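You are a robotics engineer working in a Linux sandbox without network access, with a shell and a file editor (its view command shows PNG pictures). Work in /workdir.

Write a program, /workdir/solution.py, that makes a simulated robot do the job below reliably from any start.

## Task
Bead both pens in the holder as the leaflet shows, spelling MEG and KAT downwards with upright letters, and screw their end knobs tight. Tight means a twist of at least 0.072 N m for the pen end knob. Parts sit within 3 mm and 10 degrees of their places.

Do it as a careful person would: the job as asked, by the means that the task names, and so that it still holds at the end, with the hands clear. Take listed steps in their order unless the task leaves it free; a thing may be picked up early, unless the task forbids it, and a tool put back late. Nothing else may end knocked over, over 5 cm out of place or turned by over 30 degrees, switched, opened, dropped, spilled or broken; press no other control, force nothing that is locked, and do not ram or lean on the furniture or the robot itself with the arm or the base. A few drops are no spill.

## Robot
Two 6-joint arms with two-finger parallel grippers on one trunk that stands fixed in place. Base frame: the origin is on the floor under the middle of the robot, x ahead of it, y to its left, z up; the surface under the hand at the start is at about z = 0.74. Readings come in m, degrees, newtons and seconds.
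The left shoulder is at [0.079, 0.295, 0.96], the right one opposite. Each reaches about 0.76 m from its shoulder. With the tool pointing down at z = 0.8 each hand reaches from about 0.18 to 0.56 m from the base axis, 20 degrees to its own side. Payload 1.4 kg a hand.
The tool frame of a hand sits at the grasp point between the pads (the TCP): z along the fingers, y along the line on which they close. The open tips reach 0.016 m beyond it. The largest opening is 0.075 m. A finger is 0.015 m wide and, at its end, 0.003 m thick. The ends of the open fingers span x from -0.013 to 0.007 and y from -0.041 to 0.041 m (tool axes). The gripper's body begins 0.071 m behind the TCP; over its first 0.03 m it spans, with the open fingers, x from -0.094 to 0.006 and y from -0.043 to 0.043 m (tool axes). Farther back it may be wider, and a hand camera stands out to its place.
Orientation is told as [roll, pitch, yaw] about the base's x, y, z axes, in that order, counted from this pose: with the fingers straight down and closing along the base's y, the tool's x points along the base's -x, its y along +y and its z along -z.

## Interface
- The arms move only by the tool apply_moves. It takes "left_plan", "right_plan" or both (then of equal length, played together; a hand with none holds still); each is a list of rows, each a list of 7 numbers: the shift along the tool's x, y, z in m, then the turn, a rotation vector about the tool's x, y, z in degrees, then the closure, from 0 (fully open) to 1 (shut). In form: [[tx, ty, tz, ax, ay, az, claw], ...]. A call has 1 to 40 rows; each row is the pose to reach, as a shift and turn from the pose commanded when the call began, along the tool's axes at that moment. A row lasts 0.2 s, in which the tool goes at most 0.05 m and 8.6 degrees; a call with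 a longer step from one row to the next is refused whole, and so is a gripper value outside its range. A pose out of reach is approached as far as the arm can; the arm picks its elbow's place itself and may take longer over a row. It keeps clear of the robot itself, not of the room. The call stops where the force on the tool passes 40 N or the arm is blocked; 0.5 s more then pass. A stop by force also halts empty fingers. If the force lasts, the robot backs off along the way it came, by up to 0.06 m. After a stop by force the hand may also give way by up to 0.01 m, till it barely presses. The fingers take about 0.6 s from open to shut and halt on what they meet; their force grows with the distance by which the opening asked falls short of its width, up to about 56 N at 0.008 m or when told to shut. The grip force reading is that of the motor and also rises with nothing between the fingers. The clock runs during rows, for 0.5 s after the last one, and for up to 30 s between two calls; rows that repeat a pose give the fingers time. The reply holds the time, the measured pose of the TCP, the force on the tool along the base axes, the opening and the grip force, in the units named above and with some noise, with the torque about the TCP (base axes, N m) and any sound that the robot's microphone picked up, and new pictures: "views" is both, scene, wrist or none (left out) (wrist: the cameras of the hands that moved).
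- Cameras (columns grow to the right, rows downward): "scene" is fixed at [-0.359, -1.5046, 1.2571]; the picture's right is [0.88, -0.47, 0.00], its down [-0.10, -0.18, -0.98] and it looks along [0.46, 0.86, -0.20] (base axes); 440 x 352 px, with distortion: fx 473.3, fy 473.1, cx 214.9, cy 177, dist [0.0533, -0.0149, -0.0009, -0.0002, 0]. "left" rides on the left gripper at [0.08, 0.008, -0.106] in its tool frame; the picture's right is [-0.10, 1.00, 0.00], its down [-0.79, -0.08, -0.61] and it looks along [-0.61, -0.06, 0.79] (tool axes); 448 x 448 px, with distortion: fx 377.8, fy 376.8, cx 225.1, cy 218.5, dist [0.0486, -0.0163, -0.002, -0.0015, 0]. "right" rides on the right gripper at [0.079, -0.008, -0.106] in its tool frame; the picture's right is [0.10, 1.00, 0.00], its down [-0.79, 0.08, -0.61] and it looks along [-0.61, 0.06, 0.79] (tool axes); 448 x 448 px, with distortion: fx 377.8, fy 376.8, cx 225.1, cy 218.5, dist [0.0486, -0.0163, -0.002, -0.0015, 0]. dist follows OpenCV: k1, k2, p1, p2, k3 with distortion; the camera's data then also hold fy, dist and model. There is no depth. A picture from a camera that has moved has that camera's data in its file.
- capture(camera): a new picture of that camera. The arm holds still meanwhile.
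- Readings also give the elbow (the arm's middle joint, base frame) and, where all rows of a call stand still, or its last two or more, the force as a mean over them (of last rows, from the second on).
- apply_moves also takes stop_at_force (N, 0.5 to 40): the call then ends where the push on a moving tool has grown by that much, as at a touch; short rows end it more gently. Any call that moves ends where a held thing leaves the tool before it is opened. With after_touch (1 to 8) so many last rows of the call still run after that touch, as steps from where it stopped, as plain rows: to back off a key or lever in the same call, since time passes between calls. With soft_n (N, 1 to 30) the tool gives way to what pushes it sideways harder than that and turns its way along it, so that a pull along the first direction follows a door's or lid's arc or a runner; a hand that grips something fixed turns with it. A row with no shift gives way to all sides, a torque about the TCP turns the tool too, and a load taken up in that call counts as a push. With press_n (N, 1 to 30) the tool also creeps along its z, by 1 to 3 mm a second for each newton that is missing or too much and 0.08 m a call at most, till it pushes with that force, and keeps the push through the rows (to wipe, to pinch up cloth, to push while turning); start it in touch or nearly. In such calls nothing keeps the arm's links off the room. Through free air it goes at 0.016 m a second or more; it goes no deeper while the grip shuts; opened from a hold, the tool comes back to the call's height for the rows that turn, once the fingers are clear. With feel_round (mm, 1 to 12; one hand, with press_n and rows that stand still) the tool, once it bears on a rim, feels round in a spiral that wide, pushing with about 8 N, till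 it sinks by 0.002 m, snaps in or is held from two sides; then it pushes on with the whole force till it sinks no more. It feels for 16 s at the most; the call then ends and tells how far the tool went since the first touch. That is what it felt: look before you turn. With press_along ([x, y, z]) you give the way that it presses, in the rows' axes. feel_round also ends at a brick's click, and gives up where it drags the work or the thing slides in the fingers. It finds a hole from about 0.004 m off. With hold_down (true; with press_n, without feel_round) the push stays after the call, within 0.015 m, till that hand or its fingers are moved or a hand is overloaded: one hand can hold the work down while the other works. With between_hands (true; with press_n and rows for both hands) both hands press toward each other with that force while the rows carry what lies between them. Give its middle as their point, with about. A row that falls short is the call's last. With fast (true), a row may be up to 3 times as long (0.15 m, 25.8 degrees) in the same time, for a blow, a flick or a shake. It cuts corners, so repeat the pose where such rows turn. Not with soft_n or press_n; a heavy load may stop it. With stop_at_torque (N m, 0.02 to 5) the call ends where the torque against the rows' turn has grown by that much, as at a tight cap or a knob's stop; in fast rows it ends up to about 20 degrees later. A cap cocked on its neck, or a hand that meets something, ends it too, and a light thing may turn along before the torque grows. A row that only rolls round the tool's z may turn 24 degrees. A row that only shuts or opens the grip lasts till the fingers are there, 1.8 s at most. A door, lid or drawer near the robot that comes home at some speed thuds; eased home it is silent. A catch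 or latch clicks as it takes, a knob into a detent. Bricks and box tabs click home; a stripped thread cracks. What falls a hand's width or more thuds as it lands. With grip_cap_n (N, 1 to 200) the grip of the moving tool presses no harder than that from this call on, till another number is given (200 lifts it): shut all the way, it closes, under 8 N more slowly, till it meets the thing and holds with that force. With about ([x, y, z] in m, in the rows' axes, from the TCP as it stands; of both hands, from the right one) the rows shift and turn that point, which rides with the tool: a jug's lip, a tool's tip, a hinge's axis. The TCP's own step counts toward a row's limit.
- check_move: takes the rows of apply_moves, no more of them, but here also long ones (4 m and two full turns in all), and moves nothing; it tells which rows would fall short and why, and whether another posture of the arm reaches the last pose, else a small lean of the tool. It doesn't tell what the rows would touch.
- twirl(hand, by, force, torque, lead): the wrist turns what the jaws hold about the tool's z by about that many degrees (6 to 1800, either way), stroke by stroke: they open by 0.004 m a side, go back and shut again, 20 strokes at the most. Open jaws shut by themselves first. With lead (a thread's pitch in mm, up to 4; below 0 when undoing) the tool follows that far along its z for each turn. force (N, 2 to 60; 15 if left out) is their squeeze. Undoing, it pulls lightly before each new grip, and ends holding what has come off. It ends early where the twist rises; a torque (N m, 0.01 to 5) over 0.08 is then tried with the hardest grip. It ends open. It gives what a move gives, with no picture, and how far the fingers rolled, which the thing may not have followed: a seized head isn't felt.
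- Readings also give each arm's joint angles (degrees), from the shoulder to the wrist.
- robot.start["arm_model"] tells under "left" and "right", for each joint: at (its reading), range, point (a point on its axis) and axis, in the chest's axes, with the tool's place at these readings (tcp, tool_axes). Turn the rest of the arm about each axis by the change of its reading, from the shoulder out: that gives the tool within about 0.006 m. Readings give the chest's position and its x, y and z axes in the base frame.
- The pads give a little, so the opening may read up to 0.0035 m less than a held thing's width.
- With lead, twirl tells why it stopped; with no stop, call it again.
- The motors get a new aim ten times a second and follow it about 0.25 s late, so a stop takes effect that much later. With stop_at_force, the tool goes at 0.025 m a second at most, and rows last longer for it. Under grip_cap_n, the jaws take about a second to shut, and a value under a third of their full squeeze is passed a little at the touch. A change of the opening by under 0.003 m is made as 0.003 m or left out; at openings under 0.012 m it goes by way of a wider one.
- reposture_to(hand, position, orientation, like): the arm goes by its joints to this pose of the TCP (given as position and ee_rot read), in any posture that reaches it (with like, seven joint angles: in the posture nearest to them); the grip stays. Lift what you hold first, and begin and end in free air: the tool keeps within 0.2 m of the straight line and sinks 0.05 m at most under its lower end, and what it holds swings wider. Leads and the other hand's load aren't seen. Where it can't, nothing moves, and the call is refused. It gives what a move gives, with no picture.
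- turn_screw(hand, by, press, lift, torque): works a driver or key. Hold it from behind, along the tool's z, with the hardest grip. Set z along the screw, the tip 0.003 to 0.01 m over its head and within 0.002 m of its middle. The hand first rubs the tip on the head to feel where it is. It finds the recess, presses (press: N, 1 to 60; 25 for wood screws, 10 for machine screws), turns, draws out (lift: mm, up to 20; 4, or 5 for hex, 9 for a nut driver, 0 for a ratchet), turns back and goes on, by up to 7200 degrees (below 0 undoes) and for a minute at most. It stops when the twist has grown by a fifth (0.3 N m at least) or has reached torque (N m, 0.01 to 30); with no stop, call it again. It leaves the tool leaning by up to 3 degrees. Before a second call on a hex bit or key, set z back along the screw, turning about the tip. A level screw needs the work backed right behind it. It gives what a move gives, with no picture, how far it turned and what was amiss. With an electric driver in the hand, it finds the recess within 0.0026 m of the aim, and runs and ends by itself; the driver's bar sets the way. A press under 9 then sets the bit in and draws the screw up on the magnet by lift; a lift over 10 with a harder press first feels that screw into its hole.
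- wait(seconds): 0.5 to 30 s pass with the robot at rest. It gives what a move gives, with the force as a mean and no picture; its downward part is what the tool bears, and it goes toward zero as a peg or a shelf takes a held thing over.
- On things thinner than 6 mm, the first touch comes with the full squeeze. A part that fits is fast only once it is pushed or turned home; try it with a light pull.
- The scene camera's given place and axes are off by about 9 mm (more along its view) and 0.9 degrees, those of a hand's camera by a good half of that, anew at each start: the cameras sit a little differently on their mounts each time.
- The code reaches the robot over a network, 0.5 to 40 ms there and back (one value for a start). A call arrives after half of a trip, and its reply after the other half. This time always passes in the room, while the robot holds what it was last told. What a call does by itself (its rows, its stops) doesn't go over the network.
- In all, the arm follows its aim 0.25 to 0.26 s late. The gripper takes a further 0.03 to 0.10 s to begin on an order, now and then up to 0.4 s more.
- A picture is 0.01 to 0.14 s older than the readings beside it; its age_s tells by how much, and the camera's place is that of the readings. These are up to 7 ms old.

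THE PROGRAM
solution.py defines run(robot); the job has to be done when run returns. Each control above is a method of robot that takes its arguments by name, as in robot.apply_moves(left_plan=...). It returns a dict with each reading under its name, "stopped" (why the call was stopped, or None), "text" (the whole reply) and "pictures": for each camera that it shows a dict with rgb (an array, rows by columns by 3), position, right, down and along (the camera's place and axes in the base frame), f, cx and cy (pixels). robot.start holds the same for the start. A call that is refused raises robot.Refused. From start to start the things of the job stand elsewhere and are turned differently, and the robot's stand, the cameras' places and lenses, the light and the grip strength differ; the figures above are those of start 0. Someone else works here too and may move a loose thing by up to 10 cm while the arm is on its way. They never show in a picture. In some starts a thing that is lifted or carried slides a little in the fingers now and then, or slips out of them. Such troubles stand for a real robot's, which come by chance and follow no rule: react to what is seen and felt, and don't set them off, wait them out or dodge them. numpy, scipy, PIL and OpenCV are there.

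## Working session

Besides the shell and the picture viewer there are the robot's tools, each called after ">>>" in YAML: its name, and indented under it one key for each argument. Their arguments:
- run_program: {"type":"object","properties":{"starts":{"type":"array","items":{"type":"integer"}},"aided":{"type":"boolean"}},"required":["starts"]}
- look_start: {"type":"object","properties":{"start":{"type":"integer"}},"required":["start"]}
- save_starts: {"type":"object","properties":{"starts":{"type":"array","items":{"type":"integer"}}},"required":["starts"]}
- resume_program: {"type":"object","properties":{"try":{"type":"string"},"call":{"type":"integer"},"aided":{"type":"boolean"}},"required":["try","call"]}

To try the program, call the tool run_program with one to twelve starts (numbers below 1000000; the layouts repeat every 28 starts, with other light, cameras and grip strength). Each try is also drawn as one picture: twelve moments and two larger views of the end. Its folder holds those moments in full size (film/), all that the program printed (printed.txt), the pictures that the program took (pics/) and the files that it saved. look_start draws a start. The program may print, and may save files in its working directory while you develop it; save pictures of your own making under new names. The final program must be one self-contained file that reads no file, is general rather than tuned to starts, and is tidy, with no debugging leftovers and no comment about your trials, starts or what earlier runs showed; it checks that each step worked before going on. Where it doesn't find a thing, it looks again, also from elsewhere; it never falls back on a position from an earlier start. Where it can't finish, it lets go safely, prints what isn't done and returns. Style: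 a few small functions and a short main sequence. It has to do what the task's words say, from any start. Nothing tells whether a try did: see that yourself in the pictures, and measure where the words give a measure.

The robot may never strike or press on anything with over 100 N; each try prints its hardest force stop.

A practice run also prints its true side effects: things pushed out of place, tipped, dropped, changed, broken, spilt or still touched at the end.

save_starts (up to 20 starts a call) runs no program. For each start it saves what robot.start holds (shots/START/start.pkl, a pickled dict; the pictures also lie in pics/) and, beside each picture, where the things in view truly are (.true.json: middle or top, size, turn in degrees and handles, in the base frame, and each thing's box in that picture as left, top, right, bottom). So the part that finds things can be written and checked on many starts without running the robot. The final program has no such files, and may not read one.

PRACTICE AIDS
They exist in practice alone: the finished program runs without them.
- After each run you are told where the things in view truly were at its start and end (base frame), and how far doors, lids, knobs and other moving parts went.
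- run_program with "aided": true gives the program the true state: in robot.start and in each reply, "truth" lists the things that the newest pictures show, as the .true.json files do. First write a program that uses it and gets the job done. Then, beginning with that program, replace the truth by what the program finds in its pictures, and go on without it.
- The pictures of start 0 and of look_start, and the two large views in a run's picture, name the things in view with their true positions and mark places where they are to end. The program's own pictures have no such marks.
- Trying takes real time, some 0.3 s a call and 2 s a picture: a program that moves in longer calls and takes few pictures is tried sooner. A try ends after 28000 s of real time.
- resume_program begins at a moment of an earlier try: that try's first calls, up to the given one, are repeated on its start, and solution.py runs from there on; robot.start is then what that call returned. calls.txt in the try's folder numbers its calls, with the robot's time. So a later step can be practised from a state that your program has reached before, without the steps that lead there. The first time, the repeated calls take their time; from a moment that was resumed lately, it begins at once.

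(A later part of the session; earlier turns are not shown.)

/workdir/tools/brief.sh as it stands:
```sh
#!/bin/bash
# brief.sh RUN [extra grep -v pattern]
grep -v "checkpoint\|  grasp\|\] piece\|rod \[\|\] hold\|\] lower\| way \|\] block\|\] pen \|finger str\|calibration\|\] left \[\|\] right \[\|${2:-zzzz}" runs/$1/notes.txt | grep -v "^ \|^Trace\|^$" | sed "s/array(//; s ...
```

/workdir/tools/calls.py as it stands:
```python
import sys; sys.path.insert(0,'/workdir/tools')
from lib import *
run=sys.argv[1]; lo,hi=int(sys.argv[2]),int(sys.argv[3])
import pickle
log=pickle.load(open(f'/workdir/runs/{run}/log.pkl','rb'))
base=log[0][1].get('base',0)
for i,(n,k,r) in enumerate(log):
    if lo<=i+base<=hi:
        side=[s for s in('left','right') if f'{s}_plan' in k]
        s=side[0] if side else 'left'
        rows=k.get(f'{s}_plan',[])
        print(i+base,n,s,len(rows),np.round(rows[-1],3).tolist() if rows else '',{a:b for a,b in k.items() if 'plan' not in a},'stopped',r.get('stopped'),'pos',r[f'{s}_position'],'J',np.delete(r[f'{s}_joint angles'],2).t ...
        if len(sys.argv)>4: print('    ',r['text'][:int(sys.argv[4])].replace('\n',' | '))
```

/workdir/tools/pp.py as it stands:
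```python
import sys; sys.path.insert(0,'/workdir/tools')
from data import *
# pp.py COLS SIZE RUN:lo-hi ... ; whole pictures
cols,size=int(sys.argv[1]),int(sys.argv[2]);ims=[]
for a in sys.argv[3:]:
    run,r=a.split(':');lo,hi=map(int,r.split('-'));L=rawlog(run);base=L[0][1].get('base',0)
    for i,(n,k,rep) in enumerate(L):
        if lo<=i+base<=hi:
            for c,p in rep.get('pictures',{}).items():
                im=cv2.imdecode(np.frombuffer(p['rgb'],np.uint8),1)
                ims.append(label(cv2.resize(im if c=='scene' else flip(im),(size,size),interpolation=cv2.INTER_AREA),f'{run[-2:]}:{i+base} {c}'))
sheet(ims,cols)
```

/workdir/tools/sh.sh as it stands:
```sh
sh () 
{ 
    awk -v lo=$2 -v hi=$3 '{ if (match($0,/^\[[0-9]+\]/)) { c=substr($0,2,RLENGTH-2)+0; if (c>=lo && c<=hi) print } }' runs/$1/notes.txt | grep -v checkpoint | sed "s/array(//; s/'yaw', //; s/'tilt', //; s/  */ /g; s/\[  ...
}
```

```bash
cd /workdir && cat parts/75_thread.py parts/80_knob.py parts/90_main.py tools/dev.py tools/build.sh
```

```text
# ---------------------------------------------------------------- threading

def held_from_side(shot, arm):
    """The piece that an arm holds, where a shot of the other hand shows it behind the nearer finger."""
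    fingers, sight = both_fingers(FINGER, arm.read("grip_width")), arm.tool[:3, 3] - shot.eye
    sideways, tips = unit(np.cross(sight, Z)), copy(shot)
    around = 1 - shot.without([ring(45 * MM) @ np.r_[across(sight), [Z]]], pose(arm.tool[:3, 3]))
    tips.clear = shot.clear * around * cv2.dilate(shot.without(fingers, arm.tool), np.ones((3, 3), np.uint8))
    tool = spot([tips], fingers, arm.tool, 4 * MM * np.array([sideways, Z]), 0)
    note('  fingers', ((tool - arm.tool)[:3, 3] / MM).round(1))
    nearer = fingers[int(sight @ tool[:3, 1] > 0)::2]
    shot.clear = shot.clear * cv2.erode(shot.without(nearer, tool), np.ones((3, 3), np.uint8))
    near, far = (arm.held.carried(tool).spotted([shot], np.array([doubt * sideways, Z]) * MM) for doubt in (0.6, 3))
    return far if far.clarity > max(near.clarity - 0.03, 0.52) else near


def way_to_tip(bench, arm, pen):
    """The way from the held piece's mouth to the pen's tip: sideways in the pictures of both hands, and down in the other's."""
    shots = check_hold(arm), bench.other(arm).look()
    held = arm.held.carried(arm.tool)
    rows, values = [], []
    for shot, piece in zip(shots, (held, held_from_side(shots[1], arm))):
        sideways = unit(np.cross(pen.tip - shot.eye, Z))
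        rod = pen.spotted([shot], np.array([4 * MM * sideways, 2.2 * MM * Z]), (DEG, DEG, 0))
        rows += [sideways] if shot.arm is arm else list(across(rod.tip - shot.eye))
        values += [row @ (rod.tip - piece.mouth) for row in rows[len(values):]]
        note(' ', shot.arm.name, 'rod', ((rod.tip - pen.tip) / MM).round(1), round(rod.clarity, 2), 'piece', ((piece.place - held.place) / MM).round(1), round(piece.clarity, 2))
    way = np.linalg.solve(rows, values)
    note(' way', (way / MM).round(1), 'misfit', 0, 'true', true_way(held, pen))
    checkpoint((shots, held, pen), 'sighted')
    return way


def line_up(bench, arm, pen, aside, gap=4.5 * MM):
    """Brings the held piece upright and square just over a pen's tip, with the other hand watching from an angle aside.

    Returns the tool pose at which the piece's mouth meets the tip.
    """
    travel(bench, arm, holding_up(arm, pen.tip + 12 * MM * Z, bench.heading), but=pen)
    watcher = bench.other(arm)
    watcher.claw = 0.9
    travel(bench, watcher, viewpoints(bench, watcher, pen.tip, FAR, 50 * DEG, bench.heading + arm.side * aside)[0])
    for _ in range(5):
        way = way_to_tip(bench, arm, pen)
        on_tip = holding_up(arm, arm.held.carried(arm.tool).mouth + way, bench.heading)
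        if np.linalg.norm((way + gap * Z) * [1, 1, 0.3]) < 0.8 * MM:
            break
        arm.settle(raised(on_tip, gap), within=0.5 * MM)
    return on_tip


def enter(bench, arm, pen, on_tip):
    """Lowers the held piece over a pen's tip; returns whether the tip is then in its hole."""
    depth, least, astray = (4 * MM, MM, 2.5 * MM) if arm.held.shape is KNOB else (14 * MM, 7 * MM, 4 * MM)
    lower(arm, raised(on_tip, -depth))
    way = way_to_tip(bench, arm, pen)
    return way[2] > least and np.linalg.norm(way[:2]) < astray


def thread(bench, pen, name):
    """Fetches a bead and lowers it down a pen's rod, or fetches a knob and sets it on the tip."""
    arm = fetch(bench, name, bench.sockets[pen.name])
    for aside in (50 * DEG, 38 * DEG, 60 * DEG):
        on_tip = line_up(bench, arm, pen, aside)
        if enter(bench, arm, pen, on_tip):
            park(bench, bench.other(arm))
            if name != "knob":
                lower(arm, raised(on_tip, pen.seat - PEN_LENGTH))
            return release(arm, 15 * MM * Z - 30 * MM * bench.holder[:3, 0])
        note('MISSED')
        arm.line(raised(on_tip, 12 * MM))
    raise Trouble(f"the {name} piece does not go onto the {pen.name} pen")


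def is_threaded(bench, pen, name):
    """Whether the next place on a pen shows a piece rather than the bare rod."""
    shots = inspect(bench, pen.point(pen.seat))
    seen = pen.spotted(shots, np.diag([2, 2, 1.5]) * MM, (DEG, DEG, 0))
    piece = seen.seated(name, len(pen.beads)).spotted(shots, np.diag([0.5, 0.5, 1]) * MM, 5 * DEG * Z)
    bare = fit(shots, [lathed((2 * MM, pen.seat + MM), (2 * MM, min(pen.seat + BEAD, PEN_LENGTH)))], seen.pose, upright(0.3 * MM))[1]
    note('sits', name, ((seen.middle - pen.middle) / MM).round(1), round(seen.clarity, 2), 'piece', round(piece.clarity, 2), 'bare', round(bare, 2), 'true', true_offset(piece))
    checkpoint((shots, pen, name), 'sits')
    return piece.clarity > max(bare, 0.3)


def add_bead(bench, name):
    pen = bench.pens[name]
    bead = NAMES[name][len(pen.beads)]
    persist(bench, lambda: thread(bench, pen, bead), lambda: is_threaded(bench, pen, bead))
    pen.beads.append(bead)


# ---------------------------------------------------------------- the knobs

# Long strokes with a light grip run a knob down, and slip once it is home. Short ones with the hardest grip tighten
# it; they end before the pen could skip in its socket.
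STROKE, SHORT_STROKE, WIND_UP, PEN_PLAY = np.array([90, 24, 12, 8]) * DEG
LIGHT_GRIP, HARDEST_GRIP = 18, 200
HOME, TIGHT = 0.05, 0.1


def best_swing(bench, arm, knob, pen):
    """The cost, the first heading and the tilt of the best clockwise stroke about a knob."""
    headings, choices = bearing(arm, knob.place) + np.arange(120, -121, -5) * DEG, []
    count = round(STROKE / (5 * DEG)) + 1
    for tilt in np.arange(30, 56, 5) * DEG:
        tools = tool_at(knob.place, aim(headings, np.full(len(headings), tilt)))
        costs = hindrance(bench, arm, tools, pen, 8 * MM * unit(knob.place - arm.base)) + 0.1 * (headings - bearing(arm, knob.place)) ** 2
        choices += [(costs[k:k + count].mean() + abs(tilt - 40 * DEG), headings[k], tilt) for k in range(len(headings) - count + 1)]
    return min(choices)


def measure(bench, arm, pen):
    """Shots of a pen's beads from three sides, and the pen as they show it."""
    shots = look_round(bench, arm, pen.point(pen.seat - 2 * BEAD), 1.5 * NEAR, 45 * DEG)
    seen = pen.spotted(shots, np.diag([2, 2, 1.5]) * MM, (DEG, DEG, 0))
    note('measure', arm.name, ((seen.tip - pen.tip) / MM).round(1), round(seen.clarity, 2), 'true', true_offset(seen))
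    checkpoint((shots, pen, seen), 'measure')
    if seen.clarity < 0.15:
        raise Trouble(f"the {pen.name} pen is not seen in the holder")
    return shots, seen


class Winder:
    """A hand that turns the knob on a pen stroke by stroke, swinging about it; its angles count clockwise."""

    def __init__(self, bench, pen):
        knob = pen.seated("knob", len(pen.beads))
        park(bench)
        self.arm = min(bench.arms, key=lambda arm: best_swing(bench, arm, knob, pen)[0])
        _, self.heading, self.tilt = best_swing(bench, self.arm, knob, pen)
        self.middle = measure(bench, self.arm, pen)[1].point(PEN_LENGTH + 1.5 * MM)
        self.arm.claw, self.angle = 1 - GAPE / OPENING, 0.0
        travel(bench, self.arm, raised(self.tool_at(0.0), 20 * MM), but=pen)

    def tool_at(self, angles):
        return tool_at(self.middle, aim(self.heading - angles, self.tilt + 0 * angles))

    def swing(self, angle, pace=1.0):
        if self.arm.follow(self.arm.motors_for(self.tool_at(np.linspace(self.angle, angle, 100))), pace):
            raise Trouble("the hand was stopped while turning the knob")
        self.angle = angle

    def grip(self, force):
        """Opens, goes back to the start and shuts; returns whether there is a knob in the fingers."""
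        self.arm.open_to(GAPE)
        self.swing(0.0)
        self.arm.settle(self.tool_at(0.0), within=MM)
        self.arm.open_to(0, grip_cap_n=force) if force else None
        note('  grip', force, self.arm.read('grip_width'))
        return 10 * MM < self.arm.read("grip_width") < 16 * MM

    def twist(self, force):
        """Makes a short stroke and eases off again; returns the torque that was read at its end."""
        self.grip(force)
        self.swing(SHORT_STROKE, 0.4)
        torque = np.mean([self.arm.play(np.eye(4)[None]) or self.arm.read("moment")[2] for _ in range(8)])
        note('twist', force, round(torque, 3), true_look(self.arm, self.middle))
        self.swing(SHORT_STROKE - WIND_UP, 0.4)
        note('  eased', true_look(self.arm, self.middle))
        return torque


def tighten(bench, pen):
    """Screws the knob on a pen down till it resists; returns whether there is one."""
    hand = Winder(bench, pen)
    try:
        friction = hand.twist(0)
        for strokes in (26, 3, 3, 4, 6):
            for _ in range(strokes):
                if not hand.grip(LIGHT_GRIP):
                    return False
                hand.swing(STROKE)
            if all(hand.twist(HARDEST_GRIP) - friction > least for least in (HOME, TIGHT)):
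                hand.swing(hand.angle - PEN_PLAY, 0.4)
                note('  centred', true_look(hand.arm, hand.middle))
                return True
        raise Trouble(f"the knob on the {pen.name} pen does not get tight")
    finally:
        release(hand.arm, 25 * MM * Z)


def screw_on(bench, name):
    pen = bench.pens[name]
    persist(bench, lambda: thread(bench, pen, "knob"), lambda: tighten(bench, pen))


# ---------------------------------------------------------------- squaring the letters

# The fingertips take one cube of a stack with this point and tilt, clear of the wider round beads.
TIP_PAD, TIP_TILT = np.array([-2.5, 0, 11.5]) * MM, 75 * DEG


def cubes_on(bench, arm, pen):
    """Where the cubes on a pen are, and by how much each is turned from the holder."""
    shots, seen = measure(bench, arm, pen)
    cubes = []
    for guess in (seen.seated(name, level).pose for level, name in enumerate(pen.beads) if name in LETTERS):
        fits = [fit(shots, CUBE[:1], guess @ pose(axes=turn(Z, yaw * DEG)), upright(0.5 * MM, 0.3 * MM, 12 * DEG)) for yaw in (0, 30, 60)]
        frame = max(fits, key=lambda result: result[1])[0]
        cubes.append((frame[:3, 3], wrap(yaw_of(frame) - bench.heading, np.pi / 2)))
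        note('  cube', [(round(wrap(yaw_of(f) - bench.heading, np.pi / 2) / DEG), round(c, 2)) for f, c in fits])
    note('cubes', [round(a / DEG) for _, a in cubes], true_things(pen))
    return cubes


def turn_cube(bench, arm, pen, place, start, end):
    """Takes a cube on a pen as it stands, and turns it to another heading."""
    def tool_for(heading):
        return tool_at(place, aim(heading, TIP_TILT + 0 * heading), TIP_PAD)

    arm.claw = 1 - GAPE / OPENING
    travel(bench, arm, tool_for(start) @ pose(-30 * MM * Z))
    arm.settle(tool_for(start))
    arm.open_to(0, grip_cap_n=20)
    note('  turn cube', arm.read('grip_width'))
    arm.follow(arm.motors_for(tool_for(np.linspace(start, end, 50))), 0.5)
    arm.settle(tool_for(end), within=MM)
    release(arm, -30 * MM * arm.tool[:3, 2])


def square_cubes(bench, name):
    pen = bench.pens[name]
    for _ in range(2 * ATTEMPTS):
        let_go(bench)
        tools = [tool_at(pen.point(COLLAR + 1.5 * BEAD), aim(bench.heading + np.array([-20, 0, 20]) * DEG, np.full(3, TIP_TILT)))]
        arm = min(bench.arms, key=lambda arm: np.minimum(hindrance(bench, arm, tools[0], pen), 50).sum())
        place, angle = max(cubes_on(bench, arm, pen), key=lambda cube: abs(cube[1]))
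        if abs(angle) < 6 * DEG:
            return
        turn_cube(bench, arm, pen, place, bench.heading + angle, bench.heading)
    raise Trouble(f"the letters on the {name} pen do not stand square")


# ---------------------------------------------------------------- the job

def prepare(bench):
    for attempt in range(ATTEMPTS):
        try:
            return take_stock(bench, attempt * 5 * DEG)
        except Trouble as trouble:
            note('TROUBLE', trouble)
            print(f"Looking again, as {trouble}.")
    raise Trouble("the things for the job were not found")


def leaflet_steps(bench):
    """What is to be done, in order: the words for it, the function and the pen."""
    nearest_first = sorted(NAMES, key=lambda name: bench.pens[name].place @ bench.holder[:3, 0] if name in bench.pens else np.inf)
    return ([(f"the {name} pen into the holder", seat_pen, name) for name in nearest_first]
            + [(f"the {beads[k]} bead onto the {name} pen", add_bead, name) for k in range(5) for name, beads in NAMES.items()]
            + [(f"a knob tight onto the {name} pen", screw_on, name) for name in NAMES]
            + [(f"the letters on the {name} pen square", square_cubes, name) for name in NAMES])


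def work(bench, steps):
    while steps:
        note('STEP', steps[0][0]); checkpoint((bench, len(steps)), 'step')
        _, step, name = steps[0]
        step(bench, name)
        steps.pop(0)
    note('FINISHED'); checkpoint((bench, 0), 'step'); final_report(bench)
    park(bench)


def run(robot):
    bench = Bench(robot)
    steps = leaflet_steps(bench)
    try:
        prepare(bench)
        steps = leaflet_steps(bench)
        work(bench, steps)
    except (Trouble, robot.Refused) as trouble:
        note('GIVING UP', _tb.format_exc())
        print(f"Stopping, as {trouble}. Not done: {'; '.join(words for words, _, _ in steps[:2])}.")
        if bench.board is not None:
            let_go(bench)


# ================= development wrapper (not part of the final program)
import pickle as _pk, time as _tm, os as _os, traceback as _tb, builtins as _bi
np.set_printoptions(precision=4, suppress=True, linewidth=220)
class _Rec:
    def __init__(s, robot):
        s._r = robot; s.start = robot.start; s.Refused = robot.Refused; s.log = [('start', {}, robot.start)]; s.notes = []; s.file = open('log.tmp', 'wb')
    def __getattr__(s, name):
        def call(*a, **k):
            r = getattr(s._r, name)(*a, **k)
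            q = dict(r); q['pictures'] = {c: dict(p, rgb=cv2.imencode('.png', p['rgb'])[1].tobytes()) for c, p in r.get('pictures', {}).items()}
            _pk.dump((name, k, q), s.file); s.log.append((name, k, q)); s.log[-3:-2] = [e if e[0] == 'start' else None for e in s.log[-3:-2]]
            return r
        return call
_REC = None
def note(*a):
    _REC.notes.append(f'[{len(_REC.log)-1 + _BASE}] ' + ' '.join(str(x) for x in a)); open('notes.txt', 'a').write(_REC.notes[-1] + '\n')
import sys as _sys, types as _ty
def _register():
    m = _ty.ModuleType('sol'); m.__dict__.update(globals()); _sys.modules['sol'] = m
    for c in list(globals().values()):
        if isinstance(c, type) and c.__module__ == globals().get('__name__', 'builtins') and c.__name__ in ('Arm', 'Shot', 'Box', 'Piece', 'Bench', 'Pen', 'Grasp', 'Trouble'): c.__module__ = 'sol'
class _P(_pk.Pickler):
    def persistent_id(s, o): return 'robot' if isinstance(o, _Rec) else None
class _U(_pk.Unpickler):
    def persistent_load(s, i): return _REC
def checkpoint(obj, tag=''):
    _register(); n = len(_REC.log)-1 + _BASE - (tag == 'survey')
    _P(open(f'ck_{n:04d}.pkl', 'wb')).dump(obj); note('checkpoint', tag)
def restore(run, n):
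    global _BASE
    _register(); _BASE = n; _REC.log[0][1]['base'] = n
    return _U(open(f'/workdir/runs/{run}/ck_{n:04d}.pkl', 'rb')).load()
def true_offset(piece):
    key = piece.name + ' pen' if piece.shape is PEN else 'knob' if piece.name == 'knob' else piece.name + ' '
    place = piece.point(PEN_LENGTH / 2) if piece.shape is PEN else piece.place
    T = [t for n, k, r in _REC.log[-1:] for t in r.get('truth', []) if key in t['name'] and (piece.shape is PEN or not t['name'].endswith('pen'))]
    if not T: return None
    t = min(T, key=lambda t: np.linalg.norm(t['centre'] - place))
    return ((t['centre'] - place) / MM).round(), 'yaw', t['yaw'], round(yaw_of(piece.pose) / DEG), 'tilt', t['tilt'], round(np.arccos(np.clip(piece.pose[2, 2], -1, 1)) / DEG)
def _truths(): return [t for n, k, r in _REC.log[-2:] for t in r.get('truth', [])]
def true_way(held, pen):
    key = 'knob' if held.name == 'knob' else held.name + ' '
    P = [t for t in _truths() if t['name'] == pen.name + ' pen']; B = [t for t in _truths() if key in t['name'] and not t['name'].endswith('pen')]
    if not P or not B: return None
    b = min(B, key=lambda t: np.linalg.norm(t['centre'] - held.place)); p = P[-1]
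    socket = np.array(p['centre'])
    return (np.r_[socket[:2] - b['centre'][:2], p['foot_top_z'][1] - b['foot_top_z'][0]] / MM).round(), 'yaw', b['yaw'], 'tilt', b['tilt'], p['tilt']
def true_things(pen):
    T = {(t['name'], round(t['centre'][2], 2)): t for t in _truths() if np.hypot(*(t['centre'] - pen.place)[:2]) < .02}
    return [(t['name'].split()[0], t['foot_top_z'][0], t['yaw'], t['tilt']) for t in sorted(T.values(), key=lambda t: t['centre'][2])]
def final_report(bench):
    if 'truth' not in _REC.start: return
    park(bench)
    for pen in bench.pens.values():
        arm = bench.left
        travel(bench, arm, viewpoints(bench, arm, pen.point(.12), FAR, 45 * DEG, bench.heading)[0]); arm.look()
        note('RESULT', pen.name, true_things(pen))
def truth(name):
    return [t for n, k, r in _REC.log[-1:] for t in r.get('truth', []) if name in t['name']]
Shot.__getstate__ = lambda s: {k: v for k, v in s.__dict__.items() if k not in ('grey', 'slopes', 'clear')}
_BASE = 0
_run = run
def run(robot):
    global _REC
    _REC = _Rec(robot); t0 = _tm.time()
    try:
        globals().get('experiment', _run)(_REC)
    except Exception:
        note(_tb.format_exc()); _bi.print(_tb.format_exc()[-500:])
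    finally:
        _REC.file.close(); f = open('log.tmp', 'rb'); _REC.log[1:] = [_pk.load(f) for _ in _REC.log[1:]]; _os.remove('log.tmp')
        for n, k, r in _REC.log:
            for p in r.get('pictures', {}).values():
                if not isinstance(p['rgb'], bytes): p['rgb'] = cv2.imencode('.png', p['rgb'])[1].tobytes()
        _pk.dump(_REC.log, open('log.pkl', 'wb'))
        open('notes.txt', 'w').write('\n'.join(_REC.notes) + '\n')
        _bi.print('real', round(_tm.time() - t0), 's;', __import__('resource').getrusage(0).ru_maxrss // 1024, 'MB; pictures', sum(len(r.get('pictures', {})) for n, k, r in _REC.log))
def true_look(arm, place):
    if 'truth' not in _REC.start: return None
    arm.look()
    return [(t[0][:2], t[1], t[2]) for t in true_things(Piece('x', pose(place)))]
#!/bin/bash
# build.sh [experiment file]: development build
cd /workdir; cat parts/*.py tools/dev.py $1 > solution.py; python3 -m py_compile solution.py
```

```bash
cd /workdir && cat parts/30_shot.py parts/32_shapes.py parts/35_fit.py parts/50_find.py
```

```text
# ---------------------------------------------------------------- pictures

GRAIN = 4


def sample(picture, pixels):
    """A picture's values between its pixels."""
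    count = np.size(pixels) // 2
    rows = np.resize(np.float32(pixels), (count // 1000 + 1, min(count, 1000), 2))
    values = cv2.remap(picture, rows, None, cv2.INTER_LINEAR).reshape(-1, *picture.shape[2:])
    return values[:count].reshape(np.shape(pixels)[:-1] + picture.shape[2:])


class Shot:
    """A picture of a hand camera, with the arm's state when it was taken."""

    def __init__(self, arm, picture):
        self.arm, self.motors, self.told, self.width = arm, arm.motors, arm.told, arm.read("grip_width")
        self.rgb = np.asarray(picture["rgb"], np.uint8)
        self.lens = np.array([[picture["f"], 0, picture["cx"]], [0, picture["fy"], picture["cy"]], [0, 0, 1]])
        self.distortion, self.screens = np.asarray(picture["dist"], float), arm.screens
        self.place()

    def place(self, play=0.0):
        self.tool = self.arm.correction(self.motors, play) @ self.told

    @property
    def camera(self):
        return self.tool @ self.arm.mount

    @property
    def eye(self):
        return self.camera[:3, 3]

    def from_hand(self):
        """The same shot with the tool's frame in place of the base frame."""
        view = copy(self)
        view.tool, view.screens = np.eye(4), []
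        return view

    def pixels(self, points):
        seen = (points - self.eye) @ self.camera[:3, :3]
        x, y = np.moveaxis(np.clip(seen[..., :2] / np.maximum(seen[..., 2:], MM), -1.2, 1.2), -1, 0)
        k1, k2, p1, p2, _ = self.distortion
        r2 = x * x + y * y
        radial = 1 + k1 * r2 + k2 * r2 * r2
        bent = [x * radial + 2 * p1 * x * y + p2 * (r2 + 2 * x * x), y * radial + 2 * p2 * x * y + p1 * (r2 + 2 * y * y)]
        return np.stack(bent, -1) * np.diag(self.lens)[:2] + self.lens[:2, 2]

    def sights(self, pixels):
        """The directions of pixels in the camera's frame."""
        flat = cv2.undistortPoints(np.reshape(pixels, (-1, 1, 2)).astype(float), self.lens, self.distortion)[:, 0]
        return unit(np.c_[flat, np.ones(len(flat))])

    def lab(self):
        return cv2.cvtColor(self.rgb * np.float32(self.arm.balance / 255), cv2.COLOR_RGB2Lab)

    @cached_property
    def grey(self):
        return np.uint8(2.5 * self.lab()[..., 0])

    def spottiness(self):
        """How well each pixel is ringed by edges that face it from about a bead's radius."""
        reach = np.moveaxis(np.mgrid[-16:17, -16:17], 0, -1)[..., ::-1]
        sides = []
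        for x, y, _ in ring(1, corners=12):
            facing = np.sqrt(np.maximum(self.slopes @ np.float32([x * x - y * y, 2 * x * y, y * y - x * x]), 0))
            ray = np.exp(-((reach @ [x, y] - 8.5) / 4.5) ** 4 - (reach @ [-y, x] / 2) ** 2)
            sides.append(np.log1p(cv2.filter2D(facing, -1, ray / ray.sum()).clip(0)))
        return np.sort(sides, 0)[:6].mean(0)

    @cached_property
    def slopes(self):
        smooth = cv2.GaussianBlur(self.lab(), (0, 0), 0.7)
        dx, dy = cv2.Scharr(smooth, -1, 1, 0) / 32, cv2.Scharr(smooth, -1, 0, 1) / 32
        return np.dstack([(dx * dx).sum(2), 2 * (dx * dy).sum(2), (dy * dy).sum(2)])

    def edges(self, pixels, normals):
        """The energy of the edges across the normals at some pixels; that of the grain is under 1."""
        x, y = normals.T
        energy = (sample(self.slopes, pixels) * np.c_[x * x, x * y, y * y]).sum(-1)
        return np.maximum(energy, 0) / 4

    def agreement(self, pixels, normals):
        """From -1 to 1, how clearly there are edges across the normals at some pixels, whatever their contrast."""
        x, y = normals.T
        slopes = sample(self.slopes, pixels)
        return (slopes * np.c_[x * x - y * y, 2 * x * y, y * y - x * x]).sum(-1) / (slopes[..., 0] + slopes[..., 2] + GRAIN)

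    @cached_property
    def clear(self):
        """Where the picture is free of the gripper."""
        mask = self.without(both_fingers(FINGER, self.width) + PALM, self.tool)
        return cv2.erode(mask, np.ones((9, 9), np.uint8), borderValue=0)

    def without(self, parts, frame):
        mask = np.ones(self.rgb.shape[:2], np.uint8)
        for part in parts:
            hull = cv2.convexHull(self.pixels(carry(frame, part)).astype(np.float32))
            cv2.fillConvexPoly(mask, np.round(hull).astype(np.int32), 0)
        return mask

    def sees(self, points):
        seen = sample(self.clear, self.pixels(points)) > 0
        for box in self.screens:
            seen &= ~box.hides(points, self.eye)
        return seen

    def on_level(self, pixels, height):
        rays = self.sights(pixels) @ self.camera[:3, :3].T
        return self.eye + rays * (height - self.eye[2]) / np.minimum(rays[:, 2:], -1e-3)


# ---------------------------------------------------------------- shapes, as lists of convex parts

def ring(radius, height=0.0, corners=24):
    angles = np.arange(corners) * 2 * np.pi / corners
    return np.c_[radius * np.cos(angles), radius * np.sin(angles), np.full(corners, height)]


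def lathed(*profile, corners=24):
    return np.vstack([ring(radius, height, corners) for radius, height in profile])


def block(length, width, low, high):
    return np.array(list(product((-length / 2, length / 2), (-width / 2, width / 2), (low, high))))


def in_mm(*parts):
    return [part * MM for part in parts]


HOLES = [ring(2.65, 7), ring(2.65, -7)]
CUBE = in_mm(block(14, 14, -7, 7), block(14, 14, 7, 7), block(14, 14, -7, -7), *HOLES)
ROUND = in_mm(lathed(*[(np.sqrt(8.5 ** 2 - z ** 2), z) for z in np.linspace(-7, 7, 9)]), *HOLES)
KNOB = in_mm(lathed((7, -7.7), (7, 2), (6.4, 4.6), (5.2, 6.4), (3, 7.5), (0, 7.8)), ring(7, -7.7))
# A pen has its origin at its foot; the blocks have theirs in the middle of their tops.
PEN_LENGTH, COLLAR, BEAD, PEN_FOOT = 155 * MM, 78 * MM, 14 * MM, TABLE + 6 * MM
PEN = in_mm(lathed((0.5, 0), (6.35, 12), (6.35, 76), corners=6), ring(6.25, 78), lathed((2, 78), (2, 148)), lathed((2.1, 148), (2.1, 153.7), (1, 155)))
SOCKETS, RACK_HOLES = np.array([40 * Y, -40 * Y]) * MM, np.array([35 * Y, -35 * Y]) * MM
DOT = np.array([-28, 0, -20]) * MM
HOLDER = in_mm(block(50, 150, -46, 0), block(50, 150, 0, 0), *[ring(6.9, corners=6) + socket / MM for socket in SOCKETS])
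RACK = in_mm(block(60, 130, -40, 0), block(60, 130, 0, 0))
BOARD = in_mm(block(152, 152, -6, 0), block(152, 152, 0, 0))

FINGER_EDGES = in_mm(np.array([[6.4, 2.5, 13.9], [6.35, 7.4, -13.4]]), np.array([[6.35, 7.4, -13.4], [6.2, 22.6, -49.6]]),
                     np.array([[6.4, -0.3, 13.9], [-3.2, 0, 14.4], [-15.7, 0, 1.8], [-32.4, 1.2, -16.4], [6.4, 1, -16.6]]))
FINGER = in_mm(np.array([[6.4, 2.5, 13.9], [6.4, -0.3, 13.9], [-3.2, 0, 14.4], [-3.2, 2.5, 14.4], [6.4, 7.4, -13.4],
                         [6.4, 0.8, -13.4], [-29.5, 1, -13.4], [-29.5, 6, -13.4]]),
               np.array([[6.4, 7.4, -13.4], [6.4, 0.8, -13.4], [-29.5, 1, -13.4], [-29.5, 6, -13.4], [6.2, 25, -55],
                         [6.2, 25, -75], [6.2, 3.5, -75], [-72, 3.5, -60], [-72, 20, -60]]))
PALM = in_mm(np.array(list(product((-60, 8), (-48, 48), (-100, -67)))))


def both_fingers(parts, width):
    return [(part + width / 2 * Y) * [1, side, 1] for part in parts for side in (1, -1)]


# ---------------------------------------------------------------- fitting shapes to edges

WOBBLE = 2


def outline(shot, parts, frame, most=90):
    """Points along the outlines of a shape's parts, in its own frame, and the normals there in the picture."""
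    points, normals = [], []
    for part in parts:
        pixels = shot.pixels(carry(frame, part))
        corners = cv2.convexHull(pixels.astype(np.float32), returnPoints=False)[:, 0]
        corners = np.r_[corners, corners[0]]
        sides = np.diff(pixels[corners], axis=0)
        way = np.r_[0, np.cumsum(np.linalg.norm(sides, axis=1))]
        stops = np.linspace(0, way[-1], int(np.clip(way[-1] / 1.5, 8, most)), endpoint=False)
        points.append(np.stack([np.interp(stops, way, column) for column in part[corners].T], -1))
        normals.append(unit(sides[np.searchsorted(way, stops, "right") - 1] @ [[0, -1], [1, 0]]))
    points, normals = np.vstack(points), np.vstack(normals)
    seen = shot.sees(carry(frame, points))
    return points[seen], normals[seen]


def fit(shots, parts, guess, doubt, reach=2.0, wobble=WOBBLE, most=90):
    """The pose near a guess that lays a shape's outlines on the edges in the shots, and how clearly they show there.

    doubt is the spread of the guess, as six numbers or as independent rows of shift and turn. Edges are
    sought within reach pixels at first, and each shot as a whole may lie off by wobble pixels.
    """
    doubt = np.diag(doubt) if np.ndim(doubt) == 1 else np.asarray(doubt)
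    size, probes = len(doubt), np.linspace(-2.5, 2.5, 21)[:, None]
    state, nudges = np.zeros(size + 2 * len(shots)), np.r_[np.zeros((1, size)), 0.01 * np.eye(size)]
    for blur in np.r_[np.geomspace(reach, 0.6, int(4 + 4 * np.log(reach / 0.6))), 0.6, 0.6]:
        frames = shifted(guess, (state[:size] + nudges) @ doubt)
        pull, stiffness, agreements = -state, np.eye(len(state)), [np.zeros(5)]
        for k, shot in enumerate(shots):
            points, normals = outline(shot, parts(shot) if callable(parts) else parts, frames[0], most)
            if not len(points):
                continue
            own = slice(size + 2 * k, size + 2 * k + 2)
            pixels = shot.pixels(carry(frames, points)) + wobble * state[own]
            rates = np.zeros((len(points), len(state)))
            rates[:, :size], rates[:, own] = ((pixels[1:] - pixels[0]) * normals).sum(-1).T / 0.01, wobble * normals
            energy = shot.edges(pixels[0] + blur * probes[..., None] * normals, normals)
            belief = (1 + energy) * np.exp(-probes ** 2 / 2)
            belief /= belief.sum(0)
            middle = (belief * probes).sum(0)
            sharpness = np.clip(1 - (belief * (probes - middle) ** 2).sum(0), 0.3, 1)
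            pull = pull + rates.T @ middle / blur
            stiffness = stiffness + (rates.T * sharpness) @ rates / blur ** 2
            agreements.append(shot.agreement(pixels[0], normals))
        state = state + np.linalg.solve(stiffness, pull)
    return shifted(guess, state[:size] @ doubt), np.concatenate(agreements).mean()


def spot(shots, parts, guess, doubt, wobble):
    """The guess, shifted by up to three times each row of doubt, to where its outlines agree best with the shots."""
    steps = np.stack(all_ways(*[np.linspace(-3, 3, 2 * int(np.linalg.norm(row) / 0.15 / MM) + 3) for row in doubt]), -1)
    places, scores = guess[:3, 3] + steps @ doubt, -0.015 * (steps ** 2).sum(1)
    for shot in shots:
        points, normals = outline(shot, parts(shot) if callable(parts) else parts, guess, 60)
        if len(points):
            moves = shot.pixels(places) - shot.pixels(guess[:3, 3])
            low, high = moves.min(0) - 1, moves.max(0) + 2
            shifts = np.stack(np.meshgrid(*map(np.arange, low, high)), -1)
            sums = shot.agreement(shot.pixels(carry(guess, points)) + shifts[:, :, None], normals).mean(-1)
            sums = cv2.dilate(np.float32(sums), cv2.getStructuringElement(cv2.MORPH_ELLIPSE, (2 * wobble + 1,) * 2))
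            scores = scores + sample(sums, moves - low) / len(shots)
    return pose(places[np.argmax(scores)], guess[:3, :3])


def upright(across, up=0.0, yaw=0.0, lean=0.0):
    """The doubt about a standing thing's pose."""
    return np.array([across, across, up, lean, lean, yaw])


# ---------------------------------------------------------------- finding things

CELL = 2 * MM
GRID = np.moveaxis(np.mgrid[0.12:0.86:CELL, -0.52:0.64:CELL, 0:1], 0, -1)[:, :, 0]
HUES = {"red": 0, "orange": 24, "yellow": 48, "green": 134, "teal": 184, "blue": 222, "purple": 268, "pink": 332}


def overhead(shots, layer, points):
    """The median of a layer of the pictures at some points; 0 where fewer than two shots see them."""
    values = np.empty((len(shots), *points.shape[:-1]), np.float32)
    for own, shot in zip(values, shots):
        own[:] = np.where(shot.sees(points), sample(layer(shot), shot.pixels(points)), np.nan)
    values.sort(0)
    count = np.isfinite(values).sum(0, keepdims=True)
    return np.where(count > 1, np.take_along_axis(values, np.maximum(count - 1, 0) // 2, 0), 0)[0]


def peaks(scores, apart, least):
    """The cells that score highest in their surroundings, best first."""
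    smooth = cv2.GaussianBlur(scores, (0, 0), 0.7)
    cells = np.argwhere((smooth == cv2.dilate(smooth, np.ones((int(2 * apart / CELL) + 1,) * 2))) & (smooth > least))
    return sorted(map(tuple, cells), key=lambda cell: -smooth[cell])


def watching(shots, place, most=8):
    """The nearest shots that see a place."""
    around = place + ring(4 * MM, corners=4)
    return sorted((shot for shot in shots if shot.sees(around).all()), key=lambda shot: np.linalg.norm(shot.eye - place))[:most]


def colours_at(shots, place):
    """Samples of a small thing's colours, how full each is, and how light the thing is beside the rest of the picture."""
    disc = np.vstack([ring(radius * MM, corners=12) for radius in (2, 3.5, 5)])
    seen = [sample(shot.rgb, shot.pixels(place + disc @ shot.camera[:3, :3].T)) for shot in shots]
    colours = np.vstack([own * shot.arm.balance for own, shot in zip(seen, shots)])
    light = np.median([own.mean(1) / np.median(shot.rgb[shot.clear > 0]) for own, shot in zip(seen, shots)])
    return colours, np.ptp(colours, axis=1) / (colours.max(1) + 20), light


def hue_gaps(shots, place, names):
    """By how many degrees the hue of a small thing lies off each of some named ones."""
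    colours, fullness, _ = colours_at(shots, place)
    telling = colours[np.argsort(fullness * np.where(colours.max(1) > 240, 0.5, 1))[-len(colours) // 3:]]
    hues = cv2.cvtColor(np.float32(telling[None]), cv2.COLOR_RGB2HSV)[0, :, 0]
    return {name: np.median(np.abs(wrap(hues - HUES[name], 360))) for name in names}


def hue_at(shots, place, names):
    gaps = hue_gaps(shots, place, names)
    return min(gaps, key=gaps.get)


def woodness(shot):
    _, red, yellow = np.moveaxis(shot.lab(), -1, 0)
    return np.float32((yellow > 12) & (red > -0.3 * yellow) & (red < yellow))


def lightness(shot):
    return np.float32(shot.grey - np.median(shot.grey[shot.clear > 0]))


def find_block(shots, shape, layer, where=True, last_seen=None):
    """The pose of a block that stands out from the table in a layer of the pictures; its x points away from the robot."""
    size = np.ptp(shape[0], axis=0)
    points = GRID + (TABLE + size[2]) * Z
    seen = np.minimum(overhead(shots, layer, points), overhead(shots, layer, GRID + (TABLE + 5 * MM) * Z))
    yaws, scores = np.arange(-90, 90, 5) * DEG, []
    for yaw in yaws:
        beyond = Box(pose(axes=turn(Z, yaw)), size / 2).distance(GRID[:71, :71] * 2 - GRID[35, 35] * 2)
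        inside, outside = beyond < 0, (beyond > 2 * CELL) & (beyond < 6 * CELL)
        kernel = cv2.resize(inside / inside.sum() - outside / outside.sum(), (141, 141))
        scores.append(cv2.filter2D(seen, -1, kernel))
    found = [(last_seen, 0.58)]
    for cell in peaks(np.max(scores, 0) * where, 40 * MM, 0)[:3]:
        guess, own = pose(points[cell], turn(Z, yaws[np.argmax(scores, 0)[cell]])), watching(shots, points[cell], 12)
        guess, _ = fit(own, shape, guess, upright(4 * MM, 5 * MM, 3 * DEG), reach=8, wobble=0.6)
        found.append(fit(own, shape, guess, upright(MM, MM, DEG, DEG), wobble=1))
    frame = max(found, key=lambda result: result[1])[0]
    note('block', np.ptp(shape[0], axis=0), None if frame is None else frame[:3, 3], [round(f[1], 2) for f in found])
    if frame is None:
        raise Trouble("the holder, the rack or the peg board was not found")
    return frame


def levelling(points, heights):
    """The shift and tip that bring some points to their known heights."""
    middle = points.mean(0)
    terms = np.c_[np.ones(len(points)), (points - middle)[:, :2]]
    plane = least_squares(lambda plane: softened((terms @ plane + points[:, 2] - heights) / MM), np.zeros(3), x_scale=MM).x
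    return shifted(pose(middle), np.array([0, 0, plane[0], plane[2], -plane[1], 0])) @ pose(-middle)


def shape_of(name):
    return CUBE if name in LETTERS else KNOB if name == "knob" else ROUND


@dataclass(eq=False)
class Piece:
    """A bead or a knob; the z of its pose runs along its hole, towards its proper top."""
    name: str
    pose: np.ndarray
    clarity: float = 0.0
    sure: bool = False

    @property
    def shape(self):
        return shape_of(self.name)

    @property
    def place(self):
        return self.pose[:3, 3]

    @property
    def middle(self):
        """The point by which it is taken."""
        return self.place

    @property
    def flats(self):
        """The directions, in its own frame, in which the pads can lie flat on it."""
        return np.r_[np.eye(3), -np.eye(3)] if self.shape is CUBE else ring(1, corners=72)

    @property
    def best_lean(self):
        """The tilt of the tool that suits it best."""
        return (47 if self.shape is PEN else 42 if self.shape is KNOB else 33) * DEG

    @property
    def mouth(self):
        return self.point(self.shape[0][:, 2].min())

    @property
    def stands(self):
        return (abs(self.pose[2, 2]) if self.shape is ROUND else self.pose[2, 2]) > 0.9

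    def point(self, height):
        return self.place + height * self.pose[:3, 2]

    def carried(self, frame):
        return replace(self, pose=frame @ self.pose)

    def parts(self, shot):
        """The body, and the ends that are turned towards the camera."""
        towards = unit(shot.eye - self.place) @ self.pose[:3, 2]
        return self.shape[:1] + [end for end in self.shape[1:] if np.sign(end[0, 2]) * towards > 0.15]

    def fitted(self, shots, doubt, **options):
        frame, clarity = fit(shots, self.parts, self.pose, doubt, **options)
        return replace(self, pose=frame, clarity=clarity)

    def spotted(self, shots, shifts, turns=(0, 0, 0), **options):
        """The piece where the shots show it, given its doubt as rows of shifts and as turns about the three axes."""
        wobble = WOBBLE * (len(shots) > 1)
        rough = replace(self, pose=spot(shots, self.parts, self.pose, shifts, wobble))
        return rough.fitted(shots, block_diag(shifts / 2, np.diag(turns)), wobble=wobble, **options)

    def sighted(self, shot, doubt, turns=(0, 0, 0)):
        """The piece where one shot shows it; its distance from the camera is left as it was."""
        return self.spotted([shot], doubt * across(self.middle - shot.eye), turns)


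@dataclass(eq=False)
class Pen(Piece):
    """A pen, with the names of the beads on it."""
    beads: list = field(default_factory=list)
    shape, flats = PEN, ring(1, corners=12)[1::2]

    @property
    def middle(self):
        return self.point(58 * MM)

    @property
    def tip(self):
        return self.point(PEN_LENGTH)

    @property
    def seat(self):
        """The height over the foot at which the next bead comes to rest."""
        return COLLAR + BEAD * len(self.beads)

    def seated(self, name, level):
        """A bead at some level on the pen, or a knob at the top before it is screwed home."""
        return Piece(name, self.pose @ pose((COLLAR + (level + 0.5) * BEAD + 3 * MM * (name == "knob")) * Z))

    def parts(self, shot):
        stack = [shape_of(name)[0] + (COLLAR + (k + 0.5) * BEAD) * Z for k, name in enumerate(self.beads)]
        return PEN[:2] + stack + [np.maximum(part, [-1, -1, self.seat]) for part in PEN[2:]]


def stroke(*corners):
    return np.reshape(corners, (-1, 2))


# The letter on each colour of cube, as strokes in mm, and whether it is darker (-1) or lighter (1) than the cube.
LETTERS = {"red": (1, [stroke(-3.3, -4, -3.3, 3, -2.7, 3, 0, -3.9, 2.7, 3, 3.3, 3, 3.3, -4)]),
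           "yellow": (-1, [stroke(3.2, 3.6, -2.9, 3.6, -2.9, -4.4, 3.4, -4.4), stroke(-2.9, -0.4, 2.7, -0.4)]),
           "green": (1, [stroke(3.2, 2.1, 1.7, 3.2, -0.8, 3.3, -2.8, 2.2, -3.5, -0.3, -2.9, -2.7, -0.9, -4, 1.5, -4, 3.5, -2.9, 3.5, -0.8, 1.1, -0.8)]),
           "orange": (-1, [stroke(-3.1, 3.4, -3.1, -4.3), stroke(2.7, 3.4, -2.6, -1.1), stroke(-0.8, 0.1, 3.3, -4.3)]),
           "purple": (1, [stroke(-3.6, -4.4, -0.2, 3.4, 0.2, 3.4, 3.6, -4.4), stroke(-2.4, -2.1, 2.4, -2.1)]),
           "blue": (1, [stroke(-3.7, 3.7, 3.7, 3.7), stroke(0, 3.7, 0, -4.7)]),
           "pink": (1, [stroke(-3, -4.3, -3, 3.4, 1.8, 3.4, 3, 1.4, 1.8, -0.7, -3, -0.7), stroke(0.8, -0.7, 3.2, -4.3)])}
FACE = np.dstack([np.full((23, 23), 7), *np.meshgrid(*[np.linspace(-5.5, 5.5, 23)] * 2)]) * MM
WAYS_UP = Rotation.from_rotvec(np.array([0 * X, X, -X, Y, -Y, 2 * X]) * np.pi / 2).as_matrix()


def pattern(values):
    return unit(np.ravel(values - np.mean(values)) + 1e-9)


def faces_of(name):
    """A cube's six faces, as their axes and the patterns that they should show."""
    ink, strokes = LETTERS[name]
    lines = [np.int32(16 * (2 * line + 11)) for line in strokes]
    letter = cv2.polylines(np.zeros(FACE.shape[:2], np.float32), lines, False, ink, 2, shift=4)
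    hole = -np.float32(np.linalg.norm(FACE[..., 1:], axis=-1) < 2.7 * MM)
    letter, hole = (pattern(cv2.GaussianBlur(face, (0, 0), 1)) for face in (letter, hole))
    return [(turn(Z, k * np.pi / 2), letter) for k in range(4)] + [(turn(Y, side * np.pi / 2), hole) for side in (1, -1)]


def read_cube(shots, cube):
    """The cube, named by its colour and its letter, with its pose turned so that the letters stand along z."""
    places, gaps = [cube.sighted(shot, MM).place for shot in shots], hue_gaps(shots, cube.place, LETTERS)

    def likeness(reading):
        total = -0.15 * gaps[reading.name]
        for (axes, expected), (shot, place) in product(faces_of(reading.name), zip(shots, places)):
            face = pose(place, reading.pose[:3, :3] @ axes)
            points, width = carry(face, FACE), unit(shot.eye - place) @ face[:3, 0] / np.linalg.norm(shot.eye - place)
            if width > 0.8 and shot.sees(points).all():
                total += width ** 2 * pattern(sample(shot.grey, shot.pixels(points))) @ expected
        return total

    readings = [replace(cube, name=name, pose=frame) for name in sorted(gaps, key=gaps.get)[:2] for frame in cube.pose @ pose(axes=WAYS_UP)]
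    note('  read', [(r.name, round(gaps[r.name]), r.pose[2, 2].round(), round(likeness(r))) for r in sorted(readings, key=likeness)[::-1][:3]]) if len(shots) < 4 else 0
    return max(readings, key=likeness)


def clearest(shots, place, doubt, *choices):
    """Of some kinds of piece, each with ways in which it may be turned, the one that shows most clearly near a place."""
    pieces = [Piece(name, pose(place, axes)).spotted(shots[:5], np.diag([doubt, doubt, 1.2 * MM]), 15 * DEG * Z, most=30)
              for name, ways in choices for axes in ways]
    best = max(pieces, key=lambda piece: piece.clarity + 0.05 * piece.stands)
    return best.fitted(shots, upright(MM, 0.7 * MM, 4 * DEG), reach=1.5)


def identify(shots, place):
    """The piece that lies about at a place."""
    standing, lying = [np.eye(3)], list(turn(Z, np.arange(8) * np.pi / 4) @ turn(Y, np.pi / 2))
    cubes = ("red", turn(Z, np.array([0, 30, 60]) * DEG))
    place = clearest(shots, place, 6 * MM, cubes, ("white", standing), ("knob", standing)).place
    _, fullness, light = colours_at(shots, place)
    if np.percentile(fullness, 70) > 0.2:
        choices = [("teal", standing)] * (hue_at(shots, place, HUES) == "teal") or [cubes]
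    elif light < 0.62:
        choices = [cubes, ("black", standing + lying[:4])]
    else:
        choices = [cubes, ("white", standing + lying[:4]), ("knob", standing + lying)]
    piece = clearest(shots, place, 1.5 * MM, *choices)
    return read_cube(shots, piece) if piece.shape is CUBE else piece
```

```bash
cd /workdir && cp -r parts tmp/parts_ctx7 && ls runs/027 && cat tools/sh.sh tools/brief.sh tools/pp.py tools/calls.py && cat tools/lib.py && ls runs/027/* | head -30
```

```text
ls: cannot access 'runs/027': No such file or directory
```

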